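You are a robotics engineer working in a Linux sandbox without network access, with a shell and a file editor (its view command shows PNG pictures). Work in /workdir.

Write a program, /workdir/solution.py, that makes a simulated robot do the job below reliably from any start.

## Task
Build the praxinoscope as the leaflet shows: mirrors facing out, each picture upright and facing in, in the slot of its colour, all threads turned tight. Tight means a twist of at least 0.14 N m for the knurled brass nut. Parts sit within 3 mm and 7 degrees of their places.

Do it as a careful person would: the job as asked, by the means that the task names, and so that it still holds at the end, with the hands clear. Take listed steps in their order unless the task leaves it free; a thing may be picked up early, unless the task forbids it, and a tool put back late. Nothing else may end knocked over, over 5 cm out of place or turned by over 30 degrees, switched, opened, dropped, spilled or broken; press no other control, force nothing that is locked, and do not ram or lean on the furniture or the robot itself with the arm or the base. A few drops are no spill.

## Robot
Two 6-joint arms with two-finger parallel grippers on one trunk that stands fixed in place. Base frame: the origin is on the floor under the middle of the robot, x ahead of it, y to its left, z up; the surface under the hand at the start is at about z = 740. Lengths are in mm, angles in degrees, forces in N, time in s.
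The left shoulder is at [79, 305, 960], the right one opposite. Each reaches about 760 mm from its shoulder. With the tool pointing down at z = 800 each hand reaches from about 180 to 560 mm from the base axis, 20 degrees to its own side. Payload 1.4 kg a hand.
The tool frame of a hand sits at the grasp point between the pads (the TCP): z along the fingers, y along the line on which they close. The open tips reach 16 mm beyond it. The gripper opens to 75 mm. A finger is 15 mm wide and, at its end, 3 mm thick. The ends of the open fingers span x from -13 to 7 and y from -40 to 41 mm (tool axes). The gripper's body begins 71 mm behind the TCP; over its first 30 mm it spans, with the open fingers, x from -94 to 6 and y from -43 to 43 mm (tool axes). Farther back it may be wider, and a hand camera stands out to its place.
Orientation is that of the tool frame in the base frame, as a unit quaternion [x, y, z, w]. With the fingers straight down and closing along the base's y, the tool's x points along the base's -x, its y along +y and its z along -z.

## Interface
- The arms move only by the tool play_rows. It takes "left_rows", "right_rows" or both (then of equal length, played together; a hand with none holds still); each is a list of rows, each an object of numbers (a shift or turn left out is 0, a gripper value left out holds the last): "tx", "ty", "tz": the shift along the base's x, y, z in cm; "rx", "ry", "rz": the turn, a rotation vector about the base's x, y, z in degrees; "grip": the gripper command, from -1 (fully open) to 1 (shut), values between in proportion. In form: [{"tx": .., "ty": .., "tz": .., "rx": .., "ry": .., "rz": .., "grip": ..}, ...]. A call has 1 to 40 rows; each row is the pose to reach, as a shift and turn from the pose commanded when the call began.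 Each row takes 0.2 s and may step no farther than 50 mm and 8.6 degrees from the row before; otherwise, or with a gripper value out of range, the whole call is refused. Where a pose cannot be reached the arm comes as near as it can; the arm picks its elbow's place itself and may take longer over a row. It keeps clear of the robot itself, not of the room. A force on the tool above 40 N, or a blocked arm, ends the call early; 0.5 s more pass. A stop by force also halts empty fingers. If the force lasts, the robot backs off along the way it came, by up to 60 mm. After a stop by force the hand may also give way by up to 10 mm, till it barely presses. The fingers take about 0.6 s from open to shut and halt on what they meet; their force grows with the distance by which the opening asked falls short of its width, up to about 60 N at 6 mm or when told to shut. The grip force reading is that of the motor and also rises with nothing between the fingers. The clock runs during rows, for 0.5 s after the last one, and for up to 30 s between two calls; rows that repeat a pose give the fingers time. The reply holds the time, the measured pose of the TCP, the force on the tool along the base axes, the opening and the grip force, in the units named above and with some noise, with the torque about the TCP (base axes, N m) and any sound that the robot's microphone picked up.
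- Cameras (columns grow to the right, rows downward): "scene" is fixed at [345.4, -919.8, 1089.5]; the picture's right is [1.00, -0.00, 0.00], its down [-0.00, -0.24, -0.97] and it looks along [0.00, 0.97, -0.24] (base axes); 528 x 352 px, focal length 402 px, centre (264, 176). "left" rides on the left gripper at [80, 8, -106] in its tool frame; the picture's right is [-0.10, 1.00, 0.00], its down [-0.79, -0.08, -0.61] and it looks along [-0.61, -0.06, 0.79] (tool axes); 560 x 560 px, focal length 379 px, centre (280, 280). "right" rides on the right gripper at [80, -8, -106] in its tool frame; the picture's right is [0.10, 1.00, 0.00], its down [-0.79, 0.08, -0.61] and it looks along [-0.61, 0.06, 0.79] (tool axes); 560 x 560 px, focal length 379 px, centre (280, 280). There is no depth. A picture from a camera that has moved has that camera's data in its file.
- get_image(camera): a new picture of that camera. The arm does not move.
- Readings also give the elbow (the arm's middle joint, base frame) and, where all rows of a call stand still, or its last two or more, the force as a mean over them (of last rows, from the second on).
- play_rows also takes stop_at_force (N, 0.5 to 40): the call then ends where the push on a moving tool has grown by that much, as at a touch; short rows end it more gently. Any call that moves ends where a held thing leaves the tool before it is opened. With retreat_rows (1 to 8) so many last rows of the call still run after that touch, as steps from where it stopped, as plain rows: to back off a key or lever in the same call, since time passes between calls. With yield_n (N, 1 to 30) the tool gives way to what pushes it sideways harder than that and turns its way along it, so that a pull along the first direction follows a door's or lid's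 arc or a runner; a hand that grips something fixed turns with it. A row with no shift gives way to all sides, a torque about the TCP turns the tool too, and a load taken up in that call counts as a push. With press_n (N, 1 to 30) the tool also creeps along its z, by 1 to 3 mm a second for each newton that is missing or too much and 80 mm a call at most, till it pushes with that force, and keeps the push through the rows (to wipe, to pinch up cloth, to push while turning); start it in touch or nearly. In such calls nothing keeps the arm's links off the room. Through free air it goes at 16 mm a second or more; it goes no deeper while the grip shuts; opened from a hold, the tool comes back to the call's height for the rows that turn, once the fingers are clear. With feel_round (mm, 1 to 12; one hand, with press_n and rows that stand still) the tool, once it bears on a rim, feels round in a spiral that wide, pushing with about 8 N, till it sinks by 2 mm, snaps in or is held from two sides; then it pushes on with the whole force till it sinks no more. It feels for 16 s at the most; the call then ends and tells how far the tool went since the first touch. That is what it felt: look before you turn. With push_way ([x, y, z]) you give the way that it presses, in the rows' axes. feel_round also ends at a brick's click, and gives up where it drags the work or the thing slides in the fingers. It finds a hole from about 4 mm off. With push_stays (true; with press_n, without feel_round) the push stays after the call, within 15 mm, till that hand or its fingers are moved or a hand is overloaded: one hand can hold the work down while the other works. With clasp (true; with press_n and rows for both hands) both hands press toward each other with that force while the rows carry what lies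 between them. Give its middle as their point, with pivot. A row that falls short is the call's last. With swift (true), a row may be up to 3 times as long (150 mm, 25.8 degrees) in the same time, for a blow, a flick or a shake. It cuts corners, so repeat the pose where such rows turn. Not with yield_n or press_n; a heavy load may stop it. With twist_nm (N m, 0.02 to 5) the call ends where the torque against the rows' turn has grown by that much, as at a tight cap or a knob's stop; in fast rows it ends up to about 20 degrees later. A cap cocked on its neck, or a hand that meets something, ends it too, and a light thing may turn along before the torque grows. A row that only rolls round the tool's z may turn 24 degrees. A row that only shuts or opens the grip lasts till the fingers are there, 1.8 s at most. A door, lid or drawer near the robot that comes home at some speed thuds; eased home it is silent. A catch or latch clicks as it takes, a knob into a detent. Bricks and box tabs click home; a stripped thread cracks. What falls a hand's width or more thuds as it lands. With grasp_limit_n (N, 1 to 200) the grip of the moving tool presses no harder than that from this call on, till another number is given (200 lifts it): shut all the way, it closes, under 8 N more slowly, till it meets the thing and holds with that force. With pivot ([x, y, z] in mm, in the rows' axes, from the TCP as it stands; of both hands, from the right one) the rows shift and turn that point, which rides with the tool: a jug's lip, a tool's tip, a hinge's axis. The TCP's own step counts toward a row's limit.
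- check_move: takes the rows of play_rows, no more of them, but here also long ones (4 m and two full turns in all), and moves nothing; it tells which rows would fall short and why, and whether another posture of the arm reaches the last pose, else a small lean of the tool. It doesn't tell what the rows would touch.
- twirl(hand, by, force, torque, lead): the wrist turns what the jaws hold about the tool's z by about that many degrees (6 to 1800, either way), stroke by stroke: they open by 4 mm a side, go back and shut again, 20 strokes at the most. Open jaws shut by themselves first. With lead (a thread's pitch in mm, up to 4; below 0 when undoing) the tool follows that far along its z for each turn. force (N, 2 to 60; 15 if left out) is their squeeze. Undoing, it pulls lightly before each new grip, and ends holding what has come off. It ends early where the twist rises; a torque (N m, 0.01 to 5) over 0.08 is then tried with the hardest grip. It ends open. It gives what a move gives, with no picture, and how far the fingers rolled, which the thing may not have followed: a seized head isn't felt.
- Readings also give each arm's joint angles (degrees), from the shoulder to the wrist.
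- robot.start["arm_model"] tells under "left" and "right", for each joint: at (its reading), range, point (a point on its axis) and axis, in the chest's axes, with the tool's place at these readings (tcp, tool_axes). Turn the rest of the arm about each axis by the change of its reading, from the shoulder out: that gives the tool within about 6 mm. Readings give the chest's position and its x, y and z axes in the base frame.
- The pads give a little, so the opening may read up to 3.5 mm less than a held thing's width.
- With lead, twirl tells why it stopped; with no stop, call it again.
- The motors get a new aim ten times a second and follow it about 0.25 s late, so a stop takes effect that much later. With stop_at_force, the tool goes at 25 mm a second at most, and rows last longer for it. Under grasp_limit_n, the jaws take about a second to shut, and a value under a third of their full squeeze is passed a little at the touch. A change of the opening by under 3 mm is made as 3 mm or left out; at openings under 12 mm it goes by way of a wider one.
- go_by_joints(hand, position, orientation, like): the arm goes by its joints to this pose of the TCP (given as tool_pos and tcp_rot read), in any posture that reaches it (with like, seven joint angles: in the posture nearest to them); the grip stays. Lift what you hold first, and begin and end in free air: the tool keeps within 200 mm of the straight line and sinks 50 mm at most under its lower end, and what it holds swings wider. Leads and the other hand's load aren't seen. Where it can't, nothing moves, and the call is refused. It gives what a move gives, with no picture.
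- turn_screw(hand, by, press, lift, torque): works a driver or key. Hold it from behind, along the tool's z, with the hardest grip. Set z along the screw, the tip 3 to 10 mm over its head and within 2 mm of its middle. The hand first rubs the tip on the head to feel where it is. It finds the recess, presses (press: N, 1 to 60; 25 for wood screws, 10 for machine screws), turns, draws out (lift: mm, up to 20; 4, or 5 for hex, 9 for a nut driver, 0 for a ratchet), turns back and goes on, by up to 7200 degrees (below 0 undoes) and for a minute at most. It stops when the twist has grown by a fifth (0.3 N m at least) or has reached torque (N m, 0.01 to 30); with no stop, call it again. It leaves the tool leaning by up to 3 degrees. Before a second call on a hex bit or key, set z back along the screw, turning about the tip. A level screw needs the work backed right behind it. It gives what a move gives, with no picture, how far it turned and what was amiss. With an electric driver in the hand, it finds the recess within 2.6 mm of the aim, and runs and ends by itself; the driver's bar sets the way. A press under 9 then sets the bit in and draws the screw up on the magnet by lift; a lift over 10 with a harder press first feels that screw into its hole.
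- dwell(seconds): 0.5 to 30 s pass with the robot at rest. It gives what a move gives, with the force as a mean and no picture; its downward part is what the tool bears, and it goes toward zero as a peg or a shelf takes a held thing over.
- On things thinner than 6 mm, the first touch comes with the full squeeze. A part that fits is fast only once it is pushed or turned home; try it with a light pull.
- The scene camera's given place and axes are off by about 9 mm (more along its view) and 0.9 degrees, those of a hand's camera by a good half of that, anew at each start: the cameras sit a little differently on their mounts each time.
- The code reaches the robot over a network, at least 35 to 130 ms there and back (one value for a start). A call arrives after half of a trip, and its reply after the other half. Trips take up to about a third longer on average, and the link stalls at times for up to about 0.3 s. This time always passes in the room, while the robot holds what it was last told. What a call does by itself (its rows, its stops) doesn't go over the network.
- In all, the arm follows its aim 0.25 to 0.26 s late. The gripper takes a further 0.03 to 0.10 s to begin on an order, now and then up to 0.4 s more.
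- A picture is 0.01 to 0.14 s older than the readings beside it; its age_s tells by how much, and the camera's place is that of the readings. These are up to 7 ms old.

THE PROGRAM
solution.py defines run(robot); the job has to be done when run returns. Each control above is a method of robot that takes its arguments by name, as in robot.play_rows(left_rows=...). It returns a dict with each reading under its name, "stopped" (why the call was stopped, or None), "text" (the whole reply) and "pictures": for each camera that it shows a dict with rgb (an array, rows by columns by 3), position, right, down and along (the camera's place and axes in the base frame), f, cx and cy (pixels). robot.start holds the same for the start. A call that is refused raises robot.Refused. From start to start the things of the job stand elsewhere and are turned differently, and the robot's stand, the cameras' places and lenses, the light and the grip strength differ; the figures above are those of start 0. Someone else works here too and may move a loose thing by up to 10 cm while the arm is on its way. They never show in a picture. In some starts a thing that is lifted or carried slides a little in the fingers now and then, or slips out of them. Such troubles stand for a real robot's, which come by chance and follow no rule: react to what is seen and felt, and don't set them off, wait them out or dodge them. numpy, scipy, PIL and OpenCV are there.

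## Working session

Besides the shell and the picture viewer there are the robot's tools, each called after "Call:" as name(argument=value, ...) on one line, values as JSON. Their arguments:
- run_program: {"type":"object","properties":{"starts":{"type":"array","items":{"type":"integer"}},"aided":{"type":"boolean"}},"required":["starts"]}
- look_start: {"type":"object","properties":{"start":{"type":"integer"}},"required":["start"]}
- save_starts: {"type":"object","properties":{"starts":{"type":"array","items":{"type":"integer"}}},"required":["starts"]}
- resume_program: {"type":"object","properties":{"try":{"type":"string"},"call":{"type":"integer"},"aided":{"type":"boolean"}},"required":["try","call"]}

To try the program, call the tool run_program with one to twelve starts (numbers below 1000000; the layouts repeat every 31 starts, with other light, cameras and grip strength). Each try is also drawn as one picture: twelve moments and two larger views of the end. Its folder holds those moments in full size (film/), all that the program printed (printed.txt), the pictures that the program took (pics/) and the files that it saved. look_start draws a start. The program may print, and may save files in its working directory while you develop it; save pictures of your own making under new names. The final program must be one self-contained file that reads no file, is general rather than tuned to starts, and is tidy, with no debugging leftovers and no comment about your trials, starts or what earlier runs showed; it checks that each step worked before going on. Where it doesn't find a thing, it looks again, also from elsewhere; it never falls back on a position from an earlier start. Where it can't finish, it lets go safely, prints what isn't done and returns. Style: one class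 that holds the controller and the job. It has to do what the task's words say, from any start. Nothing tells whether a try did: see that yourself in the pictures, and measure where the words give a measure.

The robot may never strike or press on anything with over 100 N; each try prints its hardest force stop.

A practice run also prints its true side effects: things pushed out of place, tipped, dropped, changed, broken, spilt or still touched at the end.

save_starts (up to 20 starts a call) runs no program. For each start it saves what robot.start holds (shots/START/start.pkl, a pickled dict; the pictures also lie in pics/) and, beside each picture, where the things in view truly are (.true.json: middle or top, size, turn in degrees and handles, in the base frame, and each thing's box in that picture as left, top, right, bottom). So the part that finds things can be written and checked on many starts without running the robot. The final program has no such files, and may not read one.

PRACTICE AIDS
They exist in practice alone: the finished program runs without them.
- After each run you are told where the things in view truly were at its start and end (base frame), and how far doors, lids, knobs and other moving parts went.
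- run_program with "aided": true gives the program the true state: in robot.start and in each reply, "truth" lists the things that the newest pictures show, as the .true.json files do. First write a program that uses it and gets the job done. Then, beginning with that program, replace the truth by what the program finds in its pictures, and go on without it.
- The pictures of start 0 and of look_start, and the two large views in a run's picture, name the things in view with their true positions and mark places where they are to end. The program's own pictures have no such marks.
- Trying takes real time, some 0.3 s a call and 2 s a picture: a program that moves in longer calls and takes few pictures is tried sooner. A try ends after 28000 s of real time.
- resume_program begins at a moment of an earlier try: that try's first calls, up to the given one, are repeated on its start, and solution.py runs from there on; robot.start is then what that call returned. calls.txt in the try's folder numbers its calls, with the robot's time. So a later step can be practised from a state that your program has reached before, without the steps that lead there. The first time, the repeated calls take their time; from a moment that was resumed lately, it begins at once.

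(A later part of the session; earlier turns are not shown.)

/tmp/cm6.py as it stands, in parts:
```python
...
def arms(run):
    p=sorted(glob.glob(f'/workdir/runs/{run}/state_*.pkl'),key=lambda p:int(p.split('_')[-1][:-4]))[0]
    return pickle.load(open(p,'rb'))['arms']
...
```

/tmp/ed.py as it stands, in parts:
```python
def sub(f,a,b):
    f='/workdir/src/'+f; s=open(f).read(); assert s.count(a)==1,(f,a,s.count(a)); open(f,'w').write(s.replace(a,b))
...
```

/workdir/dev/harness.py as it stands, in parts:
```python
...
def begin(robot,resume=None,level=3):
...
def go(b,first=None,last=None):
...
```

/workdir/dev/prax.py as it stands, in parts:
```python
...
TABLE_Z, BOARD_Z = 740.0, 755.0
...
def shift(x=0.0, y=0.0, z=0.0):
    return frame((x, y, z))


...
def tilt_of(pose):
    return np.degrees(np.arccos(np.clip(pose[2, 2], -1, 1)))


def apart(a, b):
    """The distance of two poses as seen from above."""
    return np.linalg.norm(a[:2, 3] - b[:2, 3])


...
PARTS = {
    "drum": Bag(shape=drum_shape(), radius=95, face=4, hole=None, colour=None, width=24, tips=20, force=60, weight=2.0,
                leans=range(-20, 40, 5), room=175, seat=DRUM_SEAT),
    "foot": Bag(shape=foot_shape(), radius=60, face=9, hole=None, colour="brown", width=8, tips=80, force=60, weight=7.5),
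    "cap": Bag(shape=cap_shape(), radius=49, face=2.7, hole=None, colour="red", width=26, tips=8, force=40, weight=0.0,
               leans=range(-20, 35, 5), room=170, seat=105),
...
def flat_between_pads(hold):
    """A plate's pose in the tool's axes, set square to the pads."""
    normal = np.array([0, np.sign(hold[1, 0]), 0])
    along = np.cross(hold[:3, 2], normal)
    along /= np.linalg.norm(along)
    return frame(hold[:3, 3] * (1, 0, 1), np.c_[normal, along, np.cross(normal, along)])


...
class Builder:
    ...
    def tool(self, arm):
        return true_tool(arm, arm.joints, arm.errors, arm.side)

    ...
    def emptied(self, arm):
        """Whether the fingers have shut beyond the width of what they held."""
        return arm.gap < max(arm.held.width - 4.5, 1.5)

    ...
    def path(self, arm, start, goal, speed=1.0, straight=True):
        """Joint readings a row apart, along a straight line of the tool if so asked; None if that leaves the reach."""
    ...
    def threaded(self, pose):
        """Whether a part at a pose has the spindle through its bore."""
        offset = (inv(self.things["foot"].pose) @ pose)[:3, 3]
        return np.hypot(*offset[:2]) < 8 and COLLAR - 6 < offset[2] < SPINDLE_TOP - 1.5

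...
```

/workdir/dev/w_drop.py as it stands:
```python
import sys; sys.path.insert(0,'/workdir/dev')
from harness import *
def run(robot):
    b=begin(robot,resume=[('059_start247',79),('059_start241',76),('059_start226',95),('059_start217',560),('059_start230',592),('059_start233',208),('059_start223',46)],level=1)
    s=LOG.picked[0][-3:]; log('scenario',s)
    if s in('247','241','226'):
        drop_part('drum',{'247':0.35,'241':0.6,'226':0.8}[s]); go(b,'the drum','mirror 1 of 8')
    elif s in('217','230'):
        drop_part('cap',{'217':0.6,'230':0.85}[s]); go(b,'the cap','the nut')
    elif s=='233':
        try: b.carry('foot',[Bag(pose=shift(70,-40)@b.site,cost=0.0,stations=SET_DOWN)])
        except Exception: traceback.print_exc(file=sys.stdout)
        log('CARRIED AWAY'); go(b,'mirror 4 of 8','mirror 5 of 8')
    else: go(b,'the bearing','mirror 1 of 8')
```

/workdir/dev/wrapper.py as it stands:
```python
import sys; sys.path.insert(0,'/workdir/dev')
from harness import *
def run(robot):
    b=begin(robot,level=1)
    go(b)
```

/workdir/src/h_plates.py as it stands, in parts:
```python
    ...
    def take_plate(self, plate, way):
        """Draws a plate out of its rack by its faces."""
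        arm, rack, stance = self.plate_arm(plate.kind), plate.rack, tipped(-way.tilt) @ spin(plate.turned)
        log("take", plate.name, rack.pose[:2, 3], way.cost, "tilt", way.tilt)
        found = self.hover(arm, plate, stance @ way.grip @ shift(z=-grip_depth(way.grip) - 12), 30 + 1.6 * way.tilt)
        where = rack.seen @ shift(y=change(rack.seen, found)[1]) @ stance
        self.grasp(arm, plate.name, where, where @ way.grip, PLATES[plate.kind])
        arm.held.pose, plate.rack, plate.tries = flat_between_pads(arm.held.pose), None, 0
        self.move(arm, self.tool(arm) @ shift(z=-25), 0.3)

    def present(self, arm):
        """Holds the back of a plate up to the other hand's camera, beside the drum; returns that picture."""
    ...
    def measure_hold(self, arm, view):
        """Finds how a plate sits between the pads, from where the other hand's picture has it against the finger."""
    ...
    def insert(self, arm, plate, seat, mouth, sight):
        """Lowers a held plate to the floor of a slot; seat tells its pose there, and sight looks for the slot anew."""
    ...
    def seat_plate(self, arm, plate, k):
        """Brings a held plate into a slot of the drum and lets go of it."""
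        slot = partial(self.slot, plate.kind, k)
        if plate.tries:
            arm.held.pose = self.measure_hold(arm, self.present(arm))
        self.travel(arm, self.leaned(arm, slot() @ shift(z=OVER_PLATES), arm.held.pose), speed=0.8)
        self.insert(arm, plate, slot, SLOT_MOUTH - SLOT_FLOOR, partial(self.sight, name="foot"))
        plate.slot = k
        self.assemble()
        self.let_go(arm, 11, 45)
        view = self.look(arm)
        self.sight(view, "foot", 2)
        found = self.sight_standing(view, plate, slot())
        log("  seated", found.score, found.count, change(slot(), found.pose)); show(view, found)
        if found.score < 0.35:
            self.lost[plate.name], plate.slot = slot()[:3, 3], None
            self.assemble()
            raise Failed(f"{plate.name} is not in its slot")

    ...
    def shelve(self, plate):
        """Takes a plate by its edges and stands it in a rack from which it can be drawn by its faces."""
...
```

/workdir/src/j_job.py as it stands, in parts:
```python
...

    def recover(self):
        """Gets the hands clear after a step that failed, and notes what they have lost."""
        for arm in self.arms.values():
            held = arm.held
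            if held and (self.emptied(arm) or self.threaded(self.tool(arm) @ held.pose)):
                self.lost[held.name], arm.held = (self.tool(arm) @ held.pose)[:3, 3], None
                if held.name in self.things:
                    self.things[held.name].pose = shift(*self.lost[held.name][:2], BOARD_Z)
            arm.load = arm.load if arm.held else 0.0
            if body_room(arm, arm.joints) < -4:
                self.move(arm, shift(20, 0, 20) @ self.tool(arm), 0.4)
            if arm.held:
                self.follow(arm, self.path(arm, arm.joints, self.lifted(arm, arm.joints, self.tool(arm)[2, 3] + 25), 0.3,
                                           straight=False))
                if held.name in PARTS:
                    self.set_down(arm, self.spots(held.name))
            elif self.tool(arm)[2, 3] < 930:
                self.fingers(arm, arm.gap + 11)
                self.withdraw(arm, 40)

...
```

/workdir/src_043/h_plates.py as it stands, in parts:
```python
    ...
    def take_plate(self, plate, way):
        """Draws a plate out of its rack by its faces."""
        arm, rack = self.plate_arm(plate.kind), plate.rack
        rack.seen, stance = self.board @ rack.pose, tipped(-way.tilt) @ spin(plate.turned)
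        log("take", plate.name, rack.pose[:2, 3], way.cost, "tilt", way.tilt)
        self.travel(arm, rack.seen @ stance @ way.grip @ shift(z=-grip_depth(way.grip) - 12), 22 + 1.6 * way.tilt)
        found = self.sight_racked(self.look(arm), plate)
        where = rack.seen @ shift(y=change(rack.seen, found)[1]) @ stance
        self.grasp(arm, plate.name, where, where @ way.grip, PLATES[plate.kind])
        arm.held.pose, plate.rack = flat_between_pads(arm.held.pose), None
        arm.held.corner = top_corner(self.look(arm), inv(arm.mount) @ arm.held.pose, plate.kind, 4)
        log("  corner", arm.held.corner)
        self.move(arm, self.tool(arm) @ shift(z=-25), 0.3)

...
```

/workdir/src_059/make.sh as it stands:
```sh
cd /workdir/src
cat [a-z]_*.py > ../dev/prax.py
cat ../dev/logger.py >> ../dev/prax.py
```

View /workdir/dev/m1.png

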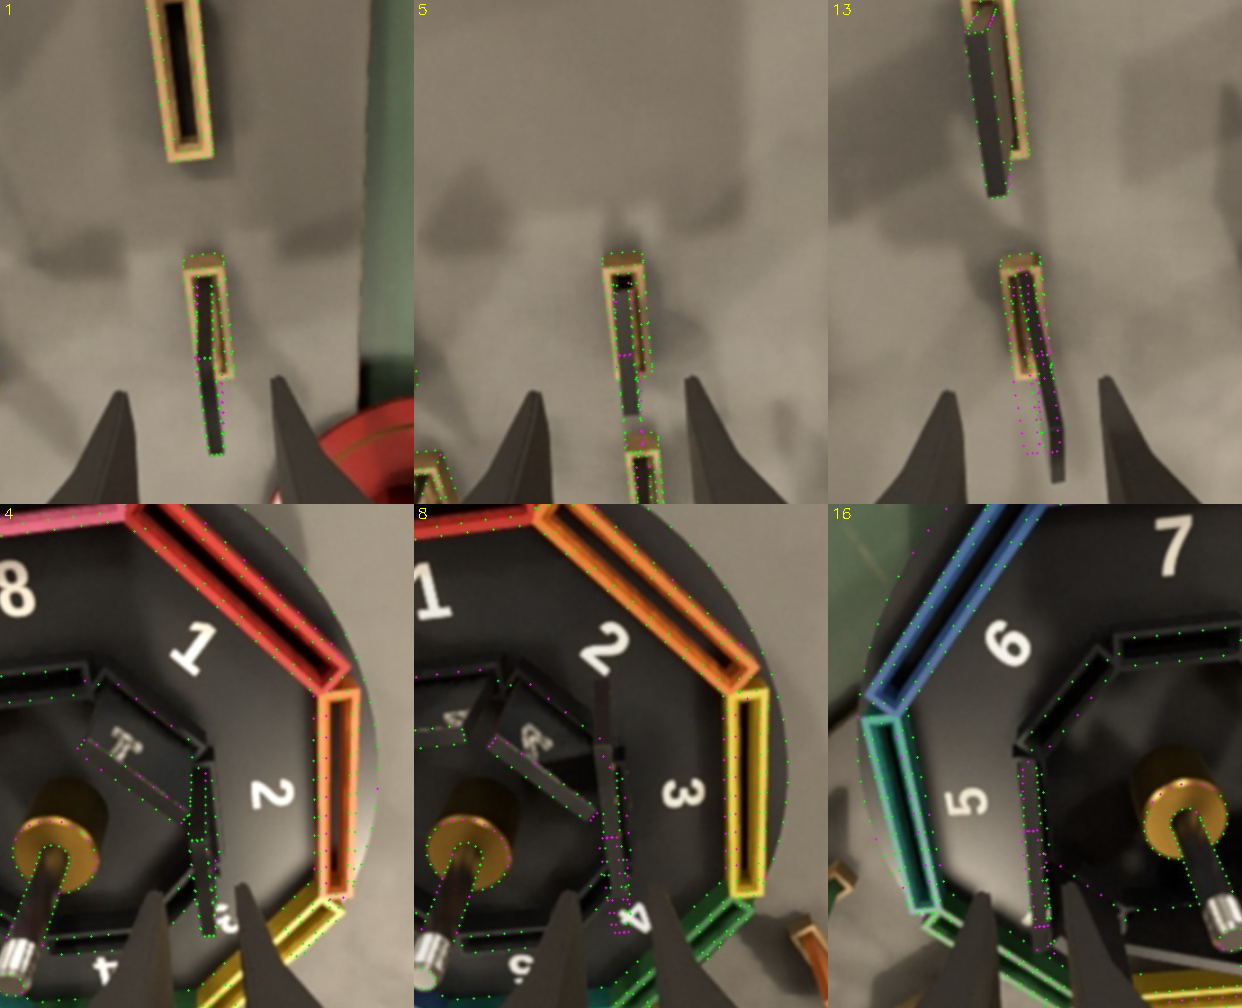

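```bash
cd /tmp; python3 - <<'E'
from ed import *
sub('h_plates.py','''        arm.held.pose, plate.rack, plate.tries = flat_between_pads(arm.held.pose), None, 0
''','''        arm.held.pose, plate.rack = flat_between_pads(arm.held.pose), None
''')
sub('h_plates.py','''        """Brings a held plate into a slot of the drum and lets go of it."""''','''        """Brings a held plate into a slot of the drum and lets go of it; one that is held askew goes back to a rack."""''')
sub('h_plates.py','''            arm.held.pose = self.measure_hold(arm, self.present(arm))
''','''            arm.held.pose = self.measure_hold(arm, self.present(arm))
            if tilt_of(arm.held.pose) < 170:
                return self.shelve(plate)
''')
sub('j_job.py','''    def recover(self):
        """Gets the hands clear after a step that failed, and notes what they have lost."""
        for arm in self.arms.values():
            held = arm.held
            if held and (self.emptied(arm) or self.threaded(self.tool(arm) @ held.pose)):
                self.lost[held.name], arm.held = (self.tool(arm) @ held.pose)[:3, 3], None
                if held.name in self.things:
                    self.things[held.name].pose = shift(*self.lost[held.name][:2], BOARD_Z)
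''','''    def note_loss(self, name, pose):
        """Notes where a thing left the hand. Plates that it may have struck count as tried, so their hold gets measured."""
        self.lost[name] = pose[:3, 3]
        if name in PARTS:
            self.things[name].pose = shift(*pose[:2, 3], BOARD_Z)
            for plate in self.plates:
                if plate.rack and apart(self.board @ plate.rack.pose, pose) < 1.5 * PARTS[name].radius + 20:
                    plate.tries = 1

    def recover(self):
        """Gets the hands clear after a step that failed, and notes what they have lost."""
        for arm in self.arms.values():
            held = arm.held
            if held and (self.emptied(arm) or self.threaded(self.tool(arm) @ held.pose)):
                self.note_loss(held.name, self.tool(arm) @ held.pose)
                arm.held = None
''')
E
cd /workdir; sh src/make.sh; cat > solution.py <<'E'
import sys; sys.path.insert(0,'/workdir/dev')
from harness import *
def run(robot):
    b=begin(robot,resume=('061_start241',198),level=1)
    for p in b.plates:
        if p.name in('mirror 3','mirror 5'): p.tries=1
    go(b,'mirror 2 of 8','mirror 6 of 8')
E
```

```text
(no output)
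```

Call:
resume_program(try="061_start241", call=198, aided=true)

```text
start 241: the program ran to its end; ended at 793 s after 184 calls; force stops 0; side effects: none; picture: runs/064_start241/film.png
truly, at the start (base frame, mm): praxinoscope foot middle [540.0, 113.0, 823.0], turned -94.0 degrees; thrust bearing middle [292.0, -117.0, 759.0], turned 3.0 degrees; praxinoscope drum middle [563.0, 467.0, 771.0], turned 20.0 degrees; drum mirror middle [319.0, 248.0, 781.0], turned -89.0 degrees; picture tile middle [478.0, -225.0, 781.0], turned -89.0 degrees; drum mirror middle [318.0, 312.0, 781.0], turned -89.0 degrees; picture tile middle [401.0, -127.0, 781.0], turned -89.0 degrees; drum mirror middle [394.0, 249.0, 781.0], turned -89.0 degrees; picture tile middle [553.0, -224.0, 781.0], turned -89.0 degrees; drum mirror middle [393.0, 313.0, 781.0], turned -89.0 degrees; picture tile middle [326.0, -128.0, 781.0], turned -89.0 degrees; drum mirror middle [469.0, 251.0, 781.0], turned -89.0 degrees; picture tile middle [403.0, -227.0, 781.0], turned -89.0 degrees; drum mirror middle [468.0, 315.0, 781.0], turned -89.0 degrees; picture tile middle [551.0, -124.0, 781.0], turned -89.0 degrees; drum mirror middle [544.0, 252.0, 781.0], turned -89.0 degrees
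truly, at the end (base frame, mm): praxinoscope foot middle [345.0, 37.0, 823.0], turned -123.0 degrees; praxinoscope drum middle [345.0, 38.0, 820.0], turned -29.0 degrees; drum mirror middle [365.0, 74.0, 834.0], turned 151.0 degrees; picture tile middle [478.0, -225.0, 781.0], turned -89.0 degrees; drum mirror middle [385.0, 49.0, 834.0], turned 106.0 degrees; picture tile middle [401.0, -127.0, 781.0], turned -89.0 degrees; drum mirror middle [382.0, 17.0, 834.0], turned 61.0 degrees; picture tile middle [553.0, -224.0, 781.0], turned -89.0 degrees; drum mirror middle [356.0, -3.0, 834.0], turned 16.0 degrees; picture tile middle [326.0, -128.0, 781.0], turned -89.0 degrees; drum mirror middle [324.0, 1.0, 834.0], turned -29.0 degrees; picture tile middle [403.0, -227.0, 781.0], turned -89.0 degrees; drum mirror middle [305.0, 26.0, 834.0], turned -74.0 degrees; picture tile middle [551.0, -124.0, 781.0], turned -89.0 degrees; drum mirror middle [544.0, 252.0, 781.0], turned -89.0 degrees; picture tile middle [328.0, -228.0, 781.0], turned -89.0 degrees
```

```bash
cd /workdir; cut -c1-200 runs/064_start241/log.txt | grep -v creep | grep -v picture | grep -v "sight foot" | grep -v -E "closed|before closing|down" | head -90
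```

```text
[198 409.0 0] take mirror 2 [  0. 290.] 0.0 tilt 0
[199] WATCH odd drum mirror [394. 245. 784.] 24
[200 415.6 6]   rack 0.69 345 [-0.63  0.79 -0.72  0.08  0.04 -0.07] (0, 0)
[200 415.6 6]   racked 0.7 44 [ 0.24 -0.09 -0.02 -0.02 -0.24  0.02]
[203] WATCH odd drum mirror [472. 245. 784.] 24
[214 446.8 49]   hover (0, 0) [-0.32  0.8  14.72 -0.42 -0.3  -0.16]
[215 448.7 53]   dipped [ 0.49 -0.64  9.78 -0.98 -0.68 -0.27]
[221 455.4 66]   seated 0.62 44 [ 0.05 -0.23 -0.01  0.01 -0.03  0.08]
[221 455.4 66] CHECKPOINT 221 mirror 2 of 8
[221 455.4 67] take mirror 3 [ 75. 226.] 0.0 tilt 0
[223 464.0 73]   rack 0.73 532 [-0.67 -0.26 -0.19 -0.16  0.05 -0.  ] (0, 0)
[223 464.0 74]   racked 0.51 44 [-0.26 -0.31 -0.01  0.02  0.16 -0.03]
[228 473.6 86]   present 0.0
[231 484.9 103]   hold 0.79 0.63 33 [ 2.73  1.59 -3.1   0.52 -0.27 -0.55] [  6.78   0.    -2.75  -0.02 -20.18  -0.02]
[231 484.9 103] shelve [  0. 226.] 0 0.17
[234 496.9 120]   rack 0.81 210 [-0.74 -0.02  0.34 -0.13  0.08  0.07] (0, 0)
[236 498.2 122]   rack 0.83 176 [-0.12  0.09 -0.4   0.    0.05 -0.07] (0, 0)
[238 502.3 127]   hover (0, 0) [ 3.12  0.47 12.93  0.08 -0.15 -0.2 ]
[239 504.3 132]   dipped [ 1.06 -1.5  10.4  -0.73  1.16 -0.02]
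[241 505.4 134]   rack 0.83 171 [-0.91 -1.69  0.82 -0.08  0.06 -0.25] (0, 0)
[243 509.6 140]   hover (1.2, 0) [ 4.33  0.7  13.26 -0.41 -0.41 -0.18]
[244 511.6 145]   dipped [ 0.14 -0.43  6.05 -0.82  1.23 -0.15]
[249 518.4 161] take mirror 3 [  0. 226.] 0.0 tilt 0
[251 520.4 163]   rack 0.8 359 [-0.61  0.28  0.12 -0.1   0.02  0.07] (0, 0)
[251 520.4 163]   racked 0.72 44 [ 0.53 -0.1  -0.01  0.01 -0.57 -0.74]
[265 551.8 209]   hover (0, 0) [-1.22  0.25 14.93 -0.2  -0.28  0.45]
[266 553.8 214]   dipped [ 0.56 -0.42  7.89 -0.49 -1.1   0.42]
[272 560.2 231]   seated 0.6 44 [ 0.05 -0.44 -0.01  0.02  0.08 -0.55]
[272 560.2 231] CHECKPOINT 272 mirror 3 of 8
[272 560.2 231] take mirror 4 [ 75. 290.] 0.0 tilt 0
[274 565.0 235]   rack 0.77 453 [-0.45 -0.17 -0.06  0.12 -0.12  0.02] (0, 0)
[274 565.0 235]   racked 0.83 44 [ 0.1   0.17 -0.02 -0.   -0.08 -0.29]
[291 602.2 288]   hover (0, 0) [-1.24 -0.5  15.84  0.29 -0.21 -0.23]
[292 604.2 292]   dipped [ 0.68  0.39  8.67  0.78 -1.07 -0.32]
[298 611.0 311]   seated 0.65 44 [ 0.07  0.31 -0.   -0.02  0.01 -0.02]
[298 611.0 311] CHECKPOINT 298 mirror 4 of 8
[298 611.0 311] take mirror 5 [150. 226.] 0.0 tilt 0
[300 619.2 318]   rack 0.73 470 [ 0.02 -0.56  0.64  0.03 -0.19  0.06] (0, 0)
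[300 619.2 318]   racked 0.49 44 [ 0.13  0.09 -0.01 -0.    5.48 -0.29]
[305 629.6 332]   present 0.84
[308 639.9 347]   hold 0.63 0.45 46 [-0.15 -0.82 -1.44 -0.11 -0.05  0.01] [-3.98 -0.    7.27  0.   22.43 -0.  ]
[308 639.9 347] shelve [  0. 226.] 0 0.2
[311 650.6 361]   rack 0.64 419 [-1.5  -0.05  0.47  0.15  0.02 -0.03] (0, 0)
[313 652.0 364]   rack 0.73 325 [-0.13 -0.38 -0.44 -0.1   0.09 -0.02] (0, 0)
[316 658.1 372]   hover (0, 0) [ 2.98 -0.32 13.01 -0.17  0.19  0.49]
[317 660.1 375]   dipped [-3.87  0.03  5.02 -0.05  2.24  0.48]
[322 666.9 383] take mirror 5 [  0. 226.] 0.0 tilt 0
[324 668.8 385]   rack 0.78 252 [-0.82  0.03  0.21  0.07 -0.29 -0.05] (0, 0)
[324 668.8 385]   racked 0.81 44 [-0.29  0.73 -0.03 -0.02  0.28 -0.24]
[335 692.1 416]   hover (0, 0) [-0.44 -1.34 15.92  0.13  0.05 -0.26]
[336 694.1 421]   dipped [-0.11 -0.65 11.64  0.75 -0.18 -0.24]
mirror 5 of 8: mirror 5 does not go into its slot
[338 696.3 427] FAILED mirror 5 of 8 mirror 5 does not go into its slot
[338 696.3 427] CHECKPOINT 338 failed mirror 5 of 8
[339 698.0 429]   present 0.83
[342 714.2 453]   hold 0.6 0.7 31 [-0.49 -0.72 -3.33 -0.27 -0.57  0.08] [-1.2   0.   -0.45 -0.01 -0.1   0.  ]
[354 745.1 497]   hover (0, 0) [-0.1  -0.98 15.15  0.8  -0.17  0.18]
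[355 747.1 503]   dipped [ 0.96  1.72  7.45  2.03 -0.58  0.01]
[361 754.0 521]   seated 0.64 44 [-0.28  0.    0.    0.    0.38  0.31]
[361 754.0 521] CHECKPOINT 361 mirror 5 of 8
[361 754.0 521] take mirror 6 [150. 290.] 0.0 tilt 0
[363 761.0 528]   rack 0.83 475 [-0.02  0.04  0.14  0.13 -0.24 -0.03] (0, 0)
[363 761.0 528]   racked 0.78 44 [-0.07  0.2  -0.01 -0.01  0.12 -0.25]
[375 784.4 559]   hover (0, 0) [ 0.4  -1.05 14.37  0.32  0.06 -0.1 ]
[376 786.4 564]   dipped [-0.65  1.22  8.24  1.23  0.52 -0.3 ]
[382 792.9 578]   seated 0.59 44 [ 0.09  0.14 -0.02  0.01 -0.04 -0.01]
[382 792.9 578] CHECKPOINT 382 mirror 6 of 8
```

```bash
cd /workdir; cp dev/w_drop.py solution.py
```

```text
(no output)
```

Call:
resume_program(try="059_start217", call=560, aided=true)

```text
start 217: the program ran to its end; ended at 1239 s after 73 calls; force stops 0; side effects: none; picture: runs/065_start217/film.png
truly, at the start (base frame, mm): praxinoscope foot middle [469.0, -48.0, 823.0], turned 178.0 degrees; thrust bearing middle [370.0, 147.0, 759.0], turned 67.0 degrees; praxinoscope drum middle [505.0, 442.0, 771.0], turned -26.0 degrees; drum mirror middle [271.0, 209.0, 781.0], turned -91.0 degrees; picture tile middle [415.0, -269.0, 781.0], turned -91.0 degrees; drum mirror middle [272.0, 273.0, 781.0], turned -91.0 degrees; picture tile middle [342.0, -168.0, 781.0], turned -91.0 degrees; drum mirror middle [346.0, 208.0, 781.0], turned -91.0 degrees; picture tile middle [490.0, -269.0, 781.0], turned -91.0 degrees; drum mirror middle [347.0, 272.0, 781.0], turned -91.0 degrees; picture tile middle [267.0, -167.0, 781.0], turned -91.0 degrees; drum mirror middle [421.0, 207.0, 781.0], turned -91.0 degrees; picture tile middle [340.0, -268.0, 781.0], turned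 -91.0 degrees; drum mirror middle [422.0, 271.0, 781.0], turned -91.0 degrees; picture tile middle [492.0, -170.0, 781.0], turned -91.0 degrees; drum mirror middle [496.0, 206.0, 781.0], turned -91.0 degrees
truly, at the end (base frame, mm): praxinoscope foot middle [348.0, 7.0, 823.0], turned -164.0 degrees; praxinoscope drum middle [348.0, 7.0, 820.0], turned -91.0 degrees; picture tile middle [429.0, 6.0, 834.0], turned -91.0 degrees; picture tile middle [405.0, -51.0, 834.0], turned -136.0 degrees; drum mirror middle [318.0, 36.0, 834.0], turned -135.0 degrees; picture tile middle [347.0, -74.0, 834.0], turned 179.0 degrees; drum mirror middle [348.0, 49.0, 834.0], turned 179.0 degrees; picture tile middle [290.0, -50.0, 834.0], turned 134.0 degrees; drum mirror middle [318.0, -23.0, 834.0], turned -45.0 degrees; picture tile middle [267.0, 8.0, 834.0], turned 89.0 degrees; drum mirror middle [378.0, 36.0, 834.0], turned 134.0 degrees; picture tile middle [291.0, 64.0, 834.0], turned 44.0 degrees; drum mirror middle [377.0, -23.0, 834.0], turned 44.0 degrees; picture tile middle [348.0, 88.0, 834.0], turned -1.0 degrees; drum mirror middle [348.0, -35.0, 834.0], turned 0.0 degrees; picture tile middle [406.0, 63.0, 834.0], turned -46.0 degrees
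```

Call:
resume_program(try="059_start230", call=592, aided=true)

```text
start 230: the program ran to its end; ended at 1344 s after 71 calls; force stops 0; side effects: none; picture: runs/066_start230/film.png
truly, at the start (base frame, mm): praxinoscope foot middle [510.0, -22.0, 823.0], turned -87.0 degrees; thrust bearing middle [206.0, -226.0, 744.0], turned 59.0 degrees; praxinoscope drum middle [470.0, 430.0, 771.0], turned 98.0 degrees; drum mirror middle [262.0, 218.0, 781.0], turned -88.0 degrees; picture tile middle [427.0, -253.0, 781.0], turned -88.0 degrees; drum mirror middle [260.0, 282.0, 781.0], turned -88.0 degrees; picture tile middle [349.0, -155.0, 781.0], turned -88.0 degrees; drum mirror middle [337.0, 221.0, 781.0], turned -88.0 degrees; picture tile middle [502.0, -250.0, 781.0], turned -88.0 degrees; drum mirror middle [335.0, 285.0, 781.0], turned -88.0 degrees; picture tile middle [274.0, -158.0, 781.0], turned -88.0 degrees; drum mirror middle [412.0, 223.0, 781.0], turned -88.0 degrees; picture tile middle [352.0, -255.0, 781.0], turned -88.0 degrees; drum mirror middle [410.0, 287.0, 781.0], turned -88.0 degrees; picture tile middle [499.0, -150.0, 781.0], turned -88.0 degrees; drum mirror middle [487.0, 225.0, 781.0], turned -88.0 degrees
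truly, at the end (base frame, mm): praxinoscope foot middle [342.0, -1.0, 823.0], turned -72.0 degrees; praxinoscope drum middle [342.0, -1.0, 820.0], turned 38.0 degrees; drum mirror middle [316.0, 32.0, 834.0], turned -142.0 degrees; picture tile middle [291.0, 62.0, 834.0], turned 38.0 degrees; drum mirror middle [309.0, -27.0, 834.0], turned -51.0 degrees; picture tile middle [351.0, 80.0, 834.0], turned -7.0 degrees; drum mirror middle [346.0, 41.0, 834.0], turned 173.0 degrees; picture tile middle [405.0, 49.0, 834.0], turned -52.0 degrees; picture tile middle [422.0, -10.0, 834.0], turned -97.0 degrees; drum mirror middle [368.0, -34.0, 834.0], turned 38.0 degrees; picture tile middle [392.0, -64.0, 834.0], turned -142.0 degrees; drum mirror middle [300.0, 4.0, 834.0], turned -96.0 degrees; picture tile middle [333.0, -81.0, 834.0], turned 173.0 degrees; drum mirror middle [337.0, -43.0, 834.0], turned -6.0 degrees; picture tile middle [278.0, -51.0, 834.0], turned 128.0 degrees; picture tile middle [261.0, 8.0, 834.0], turned 83.0 degrees
```

Call:
resume_program(try="059_start233", call=208, aided=true)

```text
start 233: the program ran to its end; ended at 561 s after 86 calls; force stops 0; side effects: none; picture: runs/067_start233/film.png
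truly, at the start (base frame, mm): praxinoscope foot middle [590.0, 156.0, 823.0], turned 101.0 degrees; thrust bearing middle [450.0, 10.0, 759.0], turned -153.0 degrees; praxinoscope drum middle [599.0, 493.0, 771.0], turned -173.0 degrees; drum mirror middle [364.0, 253.0, 781.0], turned -89.0 degrees; picture tile middle [524.0, -220.0, 781.0], turned -89.0 degrees; drum mirror middle [363.0, 317.0, 781.0], turned -89.0 degrees; picture tile middle [447.0, -121.0, 781.0], turned -89.0 degrees; drum mirror middle [439.0, 255.0, 781.0], turned -89.0 degrees; picture tile middle [599.0, -218.0, 781.0], turned -89.0 degrees; drum mirror middle [438.0, 318.0, 781.0], turned -89.0 degrees; picture tile middle [372.0, -123.0, 781.0], turned -89.0 degrees; drum mirror middle [514.0, 256.0, 781.0], turned -89.0 degrees; picture tile middle [449.0, -221.0, 781.0], turned -89.0 degrees; drum mirror middle [513.0, 320.0, 781.0], turned -89.0 degrees; picture tile middle [597.0, -118.0, 781.0], turned -89.0 degrees; drum mirror middle [589.0, 258.0, 781.0], turned -89.0 degrees
truly, at the end (base frame, mm): praxinoscope foot middle [391.0, 59.0, 823.0], turned 78.0 degrees; praxinoscope drum middle [391.0, 59.0, 820.0], turned 129.0 degrees; drum mirror middle [358.0, 32.0, 834.0], turned -51.0 degrees; picture tile middle [524.0, -220.0, 781.0], turned -89.0 degrees; drum mirror middle [349.0, 63.0, 834.0], turned -96.0 degrees; picture tile middle [447.0, -121.0, 781.0], turned -89.0 degrees; drum mirror middle [364.0, 91.0, 834.0], turned -141.0 degrees; picture tile middle [599.0, -218.0, 781.0], turned -89.0 degrees; drum mirror middle [395.0, 101.0, 834.0], turned 174.0 degrees; picture tile middle [372.0, -123.0, 781.0], turned -89.0 degrees; drum mirror middle [417.0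, 27.0, 834.0], turned 39.0 degrees; picture tile middle [449.0, -221.0, 781.0], turned -89.0 degrees; picture tile middle [597.0, -118.0, 781.0], turned -89.0 degrees; drum mirror middle [589.0, 258.0, 781.0], turned -89.0 degrees; picture tile middle [374.0, -223.0, 781.0], turned -89.0 degrees; picture tile middle [522.0, -120.0, 781.0], turned -89.0 degrees
```

Call:
resume_program(try="059_start223", call=46, aided=true)

```text
start 223: the program ran to its end; ended at 415 s after 155 calls; force stops 0; side effects: none; picture: runs/068_start223/film.png
truly, at the start (base frame, mm): praxinoscope foot middle [507.0, 85.0, 823.0], turned -43.0 degrees; thrust bearing middle [330.0, -119.0, 759.0], turned -32.0 degrees; praxinoscope drum middle [641.0, 435.0, 771.0], turned -3.0 degrees; drum mirror middle [370.0, 226.0, 781.0], turned -90.0 degrees; picture tile middle [520.0, -250.0, 781.0], turned -90.0 degrees; drum mirror middle [370.0, 290.0, 781.0], turned -90.0 degrees; picture tile middle [445.0, -150.0, 781.0], turned -90.0 degrees; drum mirror middle [445.0, 226.0, 781.0], turned -90.0 degrees; picture tile middle [595.0, -250.0, 781.0], turned -90.0 degrees; drum mirror middle [445.0, 290.0, 781.0], turned -90.0 degrees; picture tile middle [370.0, -150.0, 781.0], turned -90.0 degrees; drum mirror middle [520.0, 226.0, 781.0], turned -90.0 degrees; picture tile middle [445.0, -250.0, 781.0], turned -90.0 degrees; drum mirror middle [520.0, 290.0, 781.0], turned -90.0 degrees; picture tile middle [595.0, -150.0, 781.0], turned -90.0 degrees; drum mirror middle [595.0, 226.0, 781.0], turned -90.0 degrees
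truly, at the end (base frame, mm): praxinoscope foot middle [389.0, 61.0, 823.0], turned -56.0 degrees; praxinoscope drum middle [389.0, 61.0, 820.0], turned -51.0 degrees; drum mirror middle [363.0, 94.0, 834.0], turned -141.0 degrees; picture tile middle [520.0, -250.0, 781.0], turned -90.0 degrees; drum mirror middle [370.0, 290.0, 781.0], turned -90.0 degrees; picture tile middle [445.0, -150.0, 781.0], turned -90.0 degrees; picture tile middle [595.0, -250.0, 781.0], turned -90.0 degrees; drum mirror middle [445.0, 290.0, 781.0], turned -90.0 degrees; picture tile middle [370.0, -150.0, 781.0], turned -90.0 degrees; drum mirror middle [520.0, 226.0, 781.0], turned -90.0 degrees; picture tile middle [445.0, -250.0, 781.0], turned -90.0 degrees; drum mirror middle [520.0, 290.0, 781.0], turned -90.0 degrees; picture tile middle [595.0, -150.0, 781.0], turned -90.0 degrees; drum mirror middle [595.0, 226.0, 781.0], turned -90.0 degrees; picture tile middle [370.0, -250.0, 781.0], turned -90.0 degrees; drum mirror middle [595.0, 290.0, 781.0], turned -90.0 degrees
```

```bash
cd /workdir; for r in 065_start217 066_start230 067_start233 068_start223; do echo == $r; cut -c1-330 runs/$r/log.txt | grep -E "fetch|FAIL|DROP|LIES|WATCH|CHECK|find|CARRIED|set down|Trace|Error|thread|on spindle|REPLY" | head -40; done
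```

```text
== 065_start217
[560 1093.5 5] fetch cap left 0.69 [75 -5  0  0 20] room 40.0 [223.27 455.05 754.93]
[573 1127.7 44] DROPPING cap [277.94 251.89 907.18]
[574 1129.1] REPLY None {'heard': 'thud'}
[575 1131.9 49] LIES [('praxinoscope foot', [348.0, 7.0, 823.0], 0), ('thrust bearing', [348.0, 7.0, 799.0], 0), ('praxinoscope drum', [348.0, 6.0, 820.0], 0)]
[575 1131.9 49] FAILED the cap dropped on purpose
[575 1131.9 49] CHECKPOINT 575 failed the cap
[577 1135.3 52] find cap [277.82 251.77 755.  ] 0
[579 1139.6 57] find cap [277.82 251.77 755.  ] 80
[579 1139.6 58] fetch cap left 0.14 [315   5   0   0  20] room 10.13 [284.39 252.52 763.29]
[600 1177.8 106]   thread [0. 0.] -9.29
[607 1190.6 189] CHECKPOINT 607 the cap
[607 1190.6 190] fetch nut left 1.69 [225   0   0   0  20] room 13.04 [532.54  85.28 754.83]
[629 1231.7 250]   thread [0. 0.] -5.12
[633 1238.7 275] CHECKPOINT 633 the nut
== 066_start230
[592 1190.3 0] fetch cap left 0.07 [45  0  0  0 20] room 40.0 [265.55 492.02 756.25]
[602 1211.8 30] DROPPING cap [333.06  44.41 929.18]
[604 1215.6 38] LIES [('praxinoscope foot', [342.0, -1.0, 823.0], 0), ('praxinoscope drum', [342.0, -1.0, 820.0], 0)]
[604 1215.6 38] FAILED the cap dropped on purpose
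[604 1215.6 38] CHECKPOINT 604 failed the cap
[606 1217.6 40] find cap [332.72  43.91 755.  ] 0
[608 1221.6 44] find cap [332.72  43.91 755.  ] 80
[608 1221.6 45]   on spindle 0.26
[608 1221.6 46] fetch cap left 0.23 [285   5   0   0  20] room 9.62 [333.2   52.86 862.5 ]
[626 1251.2 89]   thread [0. 0.] -12.07
[633 1263.9 183] FAILED the cap the foot is not where it was seen
[633 1263.9 183] CHECKPOINT 633 failed the cap
[636 1286.1 201] find foot [340.8   -5.26 755.  ] 0
[638 1290.3 205] find foot [340.8   -5.26 755.  ] 80
[638 1290.3 206] CHECKPOINT 638 the cap
[638 1290.3 207] fetch nut right 0.26 [15  0  0  0 20] room 10.6 [ 460.36 -145.19  755.18]
[640 1297.6 216] fetch nut right 1.08 [300   0   0   0  20] room 8.12 [490.38 -49.97 755.  ]
[659 1336.3 279]   thread [0. 0.] -5.04
[663 1344.3 308] CHECKPOINT 663 the nut
== 067_start233
[208 412.2 1] fetch foot left 0.29 [105  10   0   0  20] room 40.0 [377.92  63.24 756.77]
[216] WATCH moved thrust bearing [381.  65. 800.] [380.  67. 826.] 1
[216] WATCH odd drum mirror [346.  40. 860.] 1
[218] WATCH moved thrust bearing [380.  67. 826.] [448.  27. 817.] 1
[218] WATCH moved praxinoscope drum [379.  67. 847.] [448.  27. 838.] 1
[220] WATCH moved thrust bearing [449.  27. 818.] [450.  26. 811.] 1
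[220] WATCH moved praxinoscope drum [448.  27. 838.] [450.  26. 831.] 1
[220] WATCH odd drum mirror [418.  -2. 845.] 1
[221] WATCH moved thrust bearing [450.  26. 811.] [451.  25. 800.] 0
[221] WATCH moved praxinoscope drum [450.  26. 831.] [451.  25. 820.] 0
[221 435.9 43]   set down [-0.9   2.89  4.73  0.51  0.12  0.14]
[225 439.5 52] CARRIED AWAY
[225 439.5 52] fetch foot left 0.56 [105  10   0   0  20] room 40.0 [450.84  21.54 757.86]
[234] WATCH moved thrust bearing [451.  25. 800.] [451.  25. 832.] 0
[234] WATCH odd drum mirror [419.  -2. 866.] 0
[236] WATCH moved thrust bearing [451.  25. 832.] [390.  60. 813.] 1
[236] WATCH moved praxinoscope drum [451.  26. 852.] [390.  60. 833.] 1
[238] WATCH moved thrust bearing [390.  60. 813.] [390.  59. 806.] 1
[238] WATCH moved praxinoscope drum [390.  60. 833.] [389.  59. 827.] 1
[238] WATCH odd drum mirror [357.  33. 841.] 1
[239] WATCH moved thrust bearing [390.  59. 806.] [391.  58. 800.] 0
[239] WATCH moved praxinoscope drum [389.  59. 827.] [391.  58. 820.] 0
[239 462.3 92]   set down [-1.16  3.43  3.68  0.52  0.14 -0.02]
[267 508.3 171] CHECKPOINT 267 mirror 4 of 8
[294 560.5 257] CHECKPOINT 294 mirror 5 of 8
== 068_start223
[46 103.9 5] fetch bearing left 2.07 [210 -15   0   0  20] room 15.45 [ 330.05 -118.62  755.21]
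[59 132.3 40] FAILED the bearing the spindle is not where it was seen
[59 132.3 40] CHECKPOINT 59 failed the bearing
[65 147.8 60]   set down [ 0.43  0.6   0.43  0.09 -0.05  0.25]
[69 151.3 68] fetch foot left 0.43 [330  10   0   0  20] room 40.0 [436.93  28.17 757.47]
[82 171.5 90]   set down [ 1.36 -2.48  2.27 -0.46 -0.27 -0.08]
[86 175.2 99] fetch bearing left 1.24 [210 -15   0   0  20] room 40.0 [348.75 465.13 756.39]
[108 220.9 154]   thread [0. 0.] -10.59
[120 248.3 239] CHECKPOINT 120 the bearing
[122 255.1 247] fetch drum left 2.06 [285  30   0   0  20] room 40.0 [639.21 436.88 755.1 ]
[148 302.4 307]   thread [0. 0.] -9.52
[161 333.1 396] CHECKPOINT 161 the drum
[182 379.1 482] FAILED mirror 1 of 8 mirror 1 does not go into its slot
[182 379.1 482] CHECKPOINT 182 failed mirror 1 of 8
[201 415.0 543] CHECKPOINT 201 mirror 1 of 8
```

```bash
cd /workdir; grep -v creep runs/066_start230/log.txt | sed -n '/thread/,/CHECKPOINT 638/p' | cut -c1-200 | head -30; echo; for d in runs/059_*; do grep -B3 "CHECKPOINT.*the cap" $d/log.txt | grep "sight foot" | cut -c1-120; done
```

```text
[626 1251.2 89]   thread [0. 0.] -12.07
[627 1254.2 100]   slide 1.31 [0.08 0.17]
[628 1257.2 126]   slide -0.44 [ 0.66 -0.6 ]
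[629 1260.2 154]   slide -0.23 [ 0.49 -0.18]
[633 1263.9 183]   sight foot 0.44 717 [ 1.77 -0.66  0.73  0.04 -0.23  9.56] (9, 9, 9)
[633 1263.9 183]       picture 11
the cap: the foot is not where it was seen
[633 1263.9 183] FAILED the cap the foot is not where it was seen
[633 1263.9 183] CHECKPOINT 633 failed the cap
[636 1286.1 201] find foot [340.8   -5.26 755.  ] 0
[636 1286.1 201]       picture 12
[638 1290.3 205] find foot [340.8   -5.26 755.  ] 80
[638 1290.3 205]       picture 13
[638 1290.3 206] CHECKPOINT 638 the cap
[659 1336.3 279]   thread [0. 0.] -5.04
[663 1344.3 308] CHECKPOINT 663 the nut

[592 1162.7 1585]   sight foot 0.71 794 [-0.04  1.8   0.15  0.32  0.07  2.24] (0, 0, -4)
[654 1309.0 2072]   sight foot 0.68 752 [ 0.01  0.88  0.24 -0.04 -0.04  1.28] (0, 0, -4)
[645 1310.3 1970]   sight foot 0.68 748 [ 1.03  0.08  0.68  0.03 -0.36  1.  ] (0, 0, -4)
[619 1242.2 1766]   sight foot 0.7 731 [ 0.78  1.15  0.09  0.25 -0.21  7.41] (0, -4, 0)
[628 1284.6 1927]   sight foot 0.74 825 [ 1.33 -0.02  0.44 -0.05 -0.27  4.82] (0, -4, 0)
[759 1556.1 2355]   sight foot 0.72 691 [ 0.35 -0.72  0.43 -0.03 -0.05  9.28] (0, -9, 0)
[638 1242.8 1819]   sight foot 0.72 791 [ 1.82  0.81  0.9  -0.16 -0.21 11.81] (0, -9, 0)
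[634 1311.7 1822]   sight foot 0.71 813 [ 1.   -0.08 -0.18 -0.02 -0.05  2.5 ] (0, 0, -4)
[591 1178.2 1736]   sight foot 0.48 720 [-0.29 -0.98  0.55 -0.18 -0.17 11.61] (9, 9, 9)
```

```bash
cd /workdir; cp dev/wrapper.py solution.py; rm -rf src_069; cp -r src src_069; df -h /workdir | tail -1; du -sh runs; cat dev/why.sh; cat dev/st.py
```

```text
/dev/vda        252G   22G   60G  27% /
19G	runs
# usage: why.sh run : failures and odd events of each start
for d in /workdir/runs/$1_*; do echo "== $(basename $d) last: $(grep CHECK $d/log.txt | grep -v failed | tail -1 | cut -c1-60)"; grep -E "WATCH|REPLY|FAILED|Error|^Refused|prax.Failed" $d/log.txt | grep -v "REPLY None {.stops so far" | cut -c1-150 | head -${2:-12}; done
import sys,glob,pickle,re; sys.path.insert(0,'/workdir/dev')
from prax import *; from rec import *; from harness import fill
def load_calls(name):
    f=open(f'/workdir/runs/{name}/calls.pkl','rb'); out=[]
    while True:
        try: out.append(pickle.load(f))
        except EOFError: return out
def state(name,n):
    b=Builder.__new__(Builder); b.__dict__.update(pickle.load(open(f'/workdir/runs/{name}/state_{n}.pkl','rb'))); fill(b); return b
def checks(name):
    return [(int(m[0]),m[1]) for m in re.findall(r'CHECKPOINT (\d+) (.*)',open(f'/workdir/runs/{name}/log.txt').read())]
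def view_at(b,C,n,first=0):
    """first: call number of C[0]"""
    name,k,o=C[n-first]; assert name=='get_image',name
    m=max(i for i in range(n-first) if C[i][0]!='get_image' and not isinstance(C[i][2],str))
    for i in range(max(0,m-3),m+1):
        if C[i][0]!='get_image' and not isinstance(C[i][2],str): b.read(C[i][2])
    arm=b.arms[k['camera']]; arm.lens=apply(inv(chain(arm,arm.joints)[0]),o['pictures'][arm.name]['position'])
    b.robot=Bag(get_image=lambda camera:o); return b.look(arm)
def run_of(layout):
    names=[p.split('/')[-2] for p in sorted(glob.glob('/workdir/runs/0[45][0-9]_*/log.txt'))]
    names=[r for r in names if int(r.split('start')[1])%31==layout and any(c[1]=='the foot' for c in checks(r))]
    return names[-1]
def at_step(layout,step):
    r=run_of(layout); b=state(r,[c[0] for c in checks(r) if c[1]==step][0])
    for a in b.arms.values(): a.__dict__.setdefault('steady',0); a.__dict__.setdefault('barred',[]); a.__dict__.setdefault('balked',[])
    for p in b.plates: p.__dict__.setdefault('sought',False)
    return b
```

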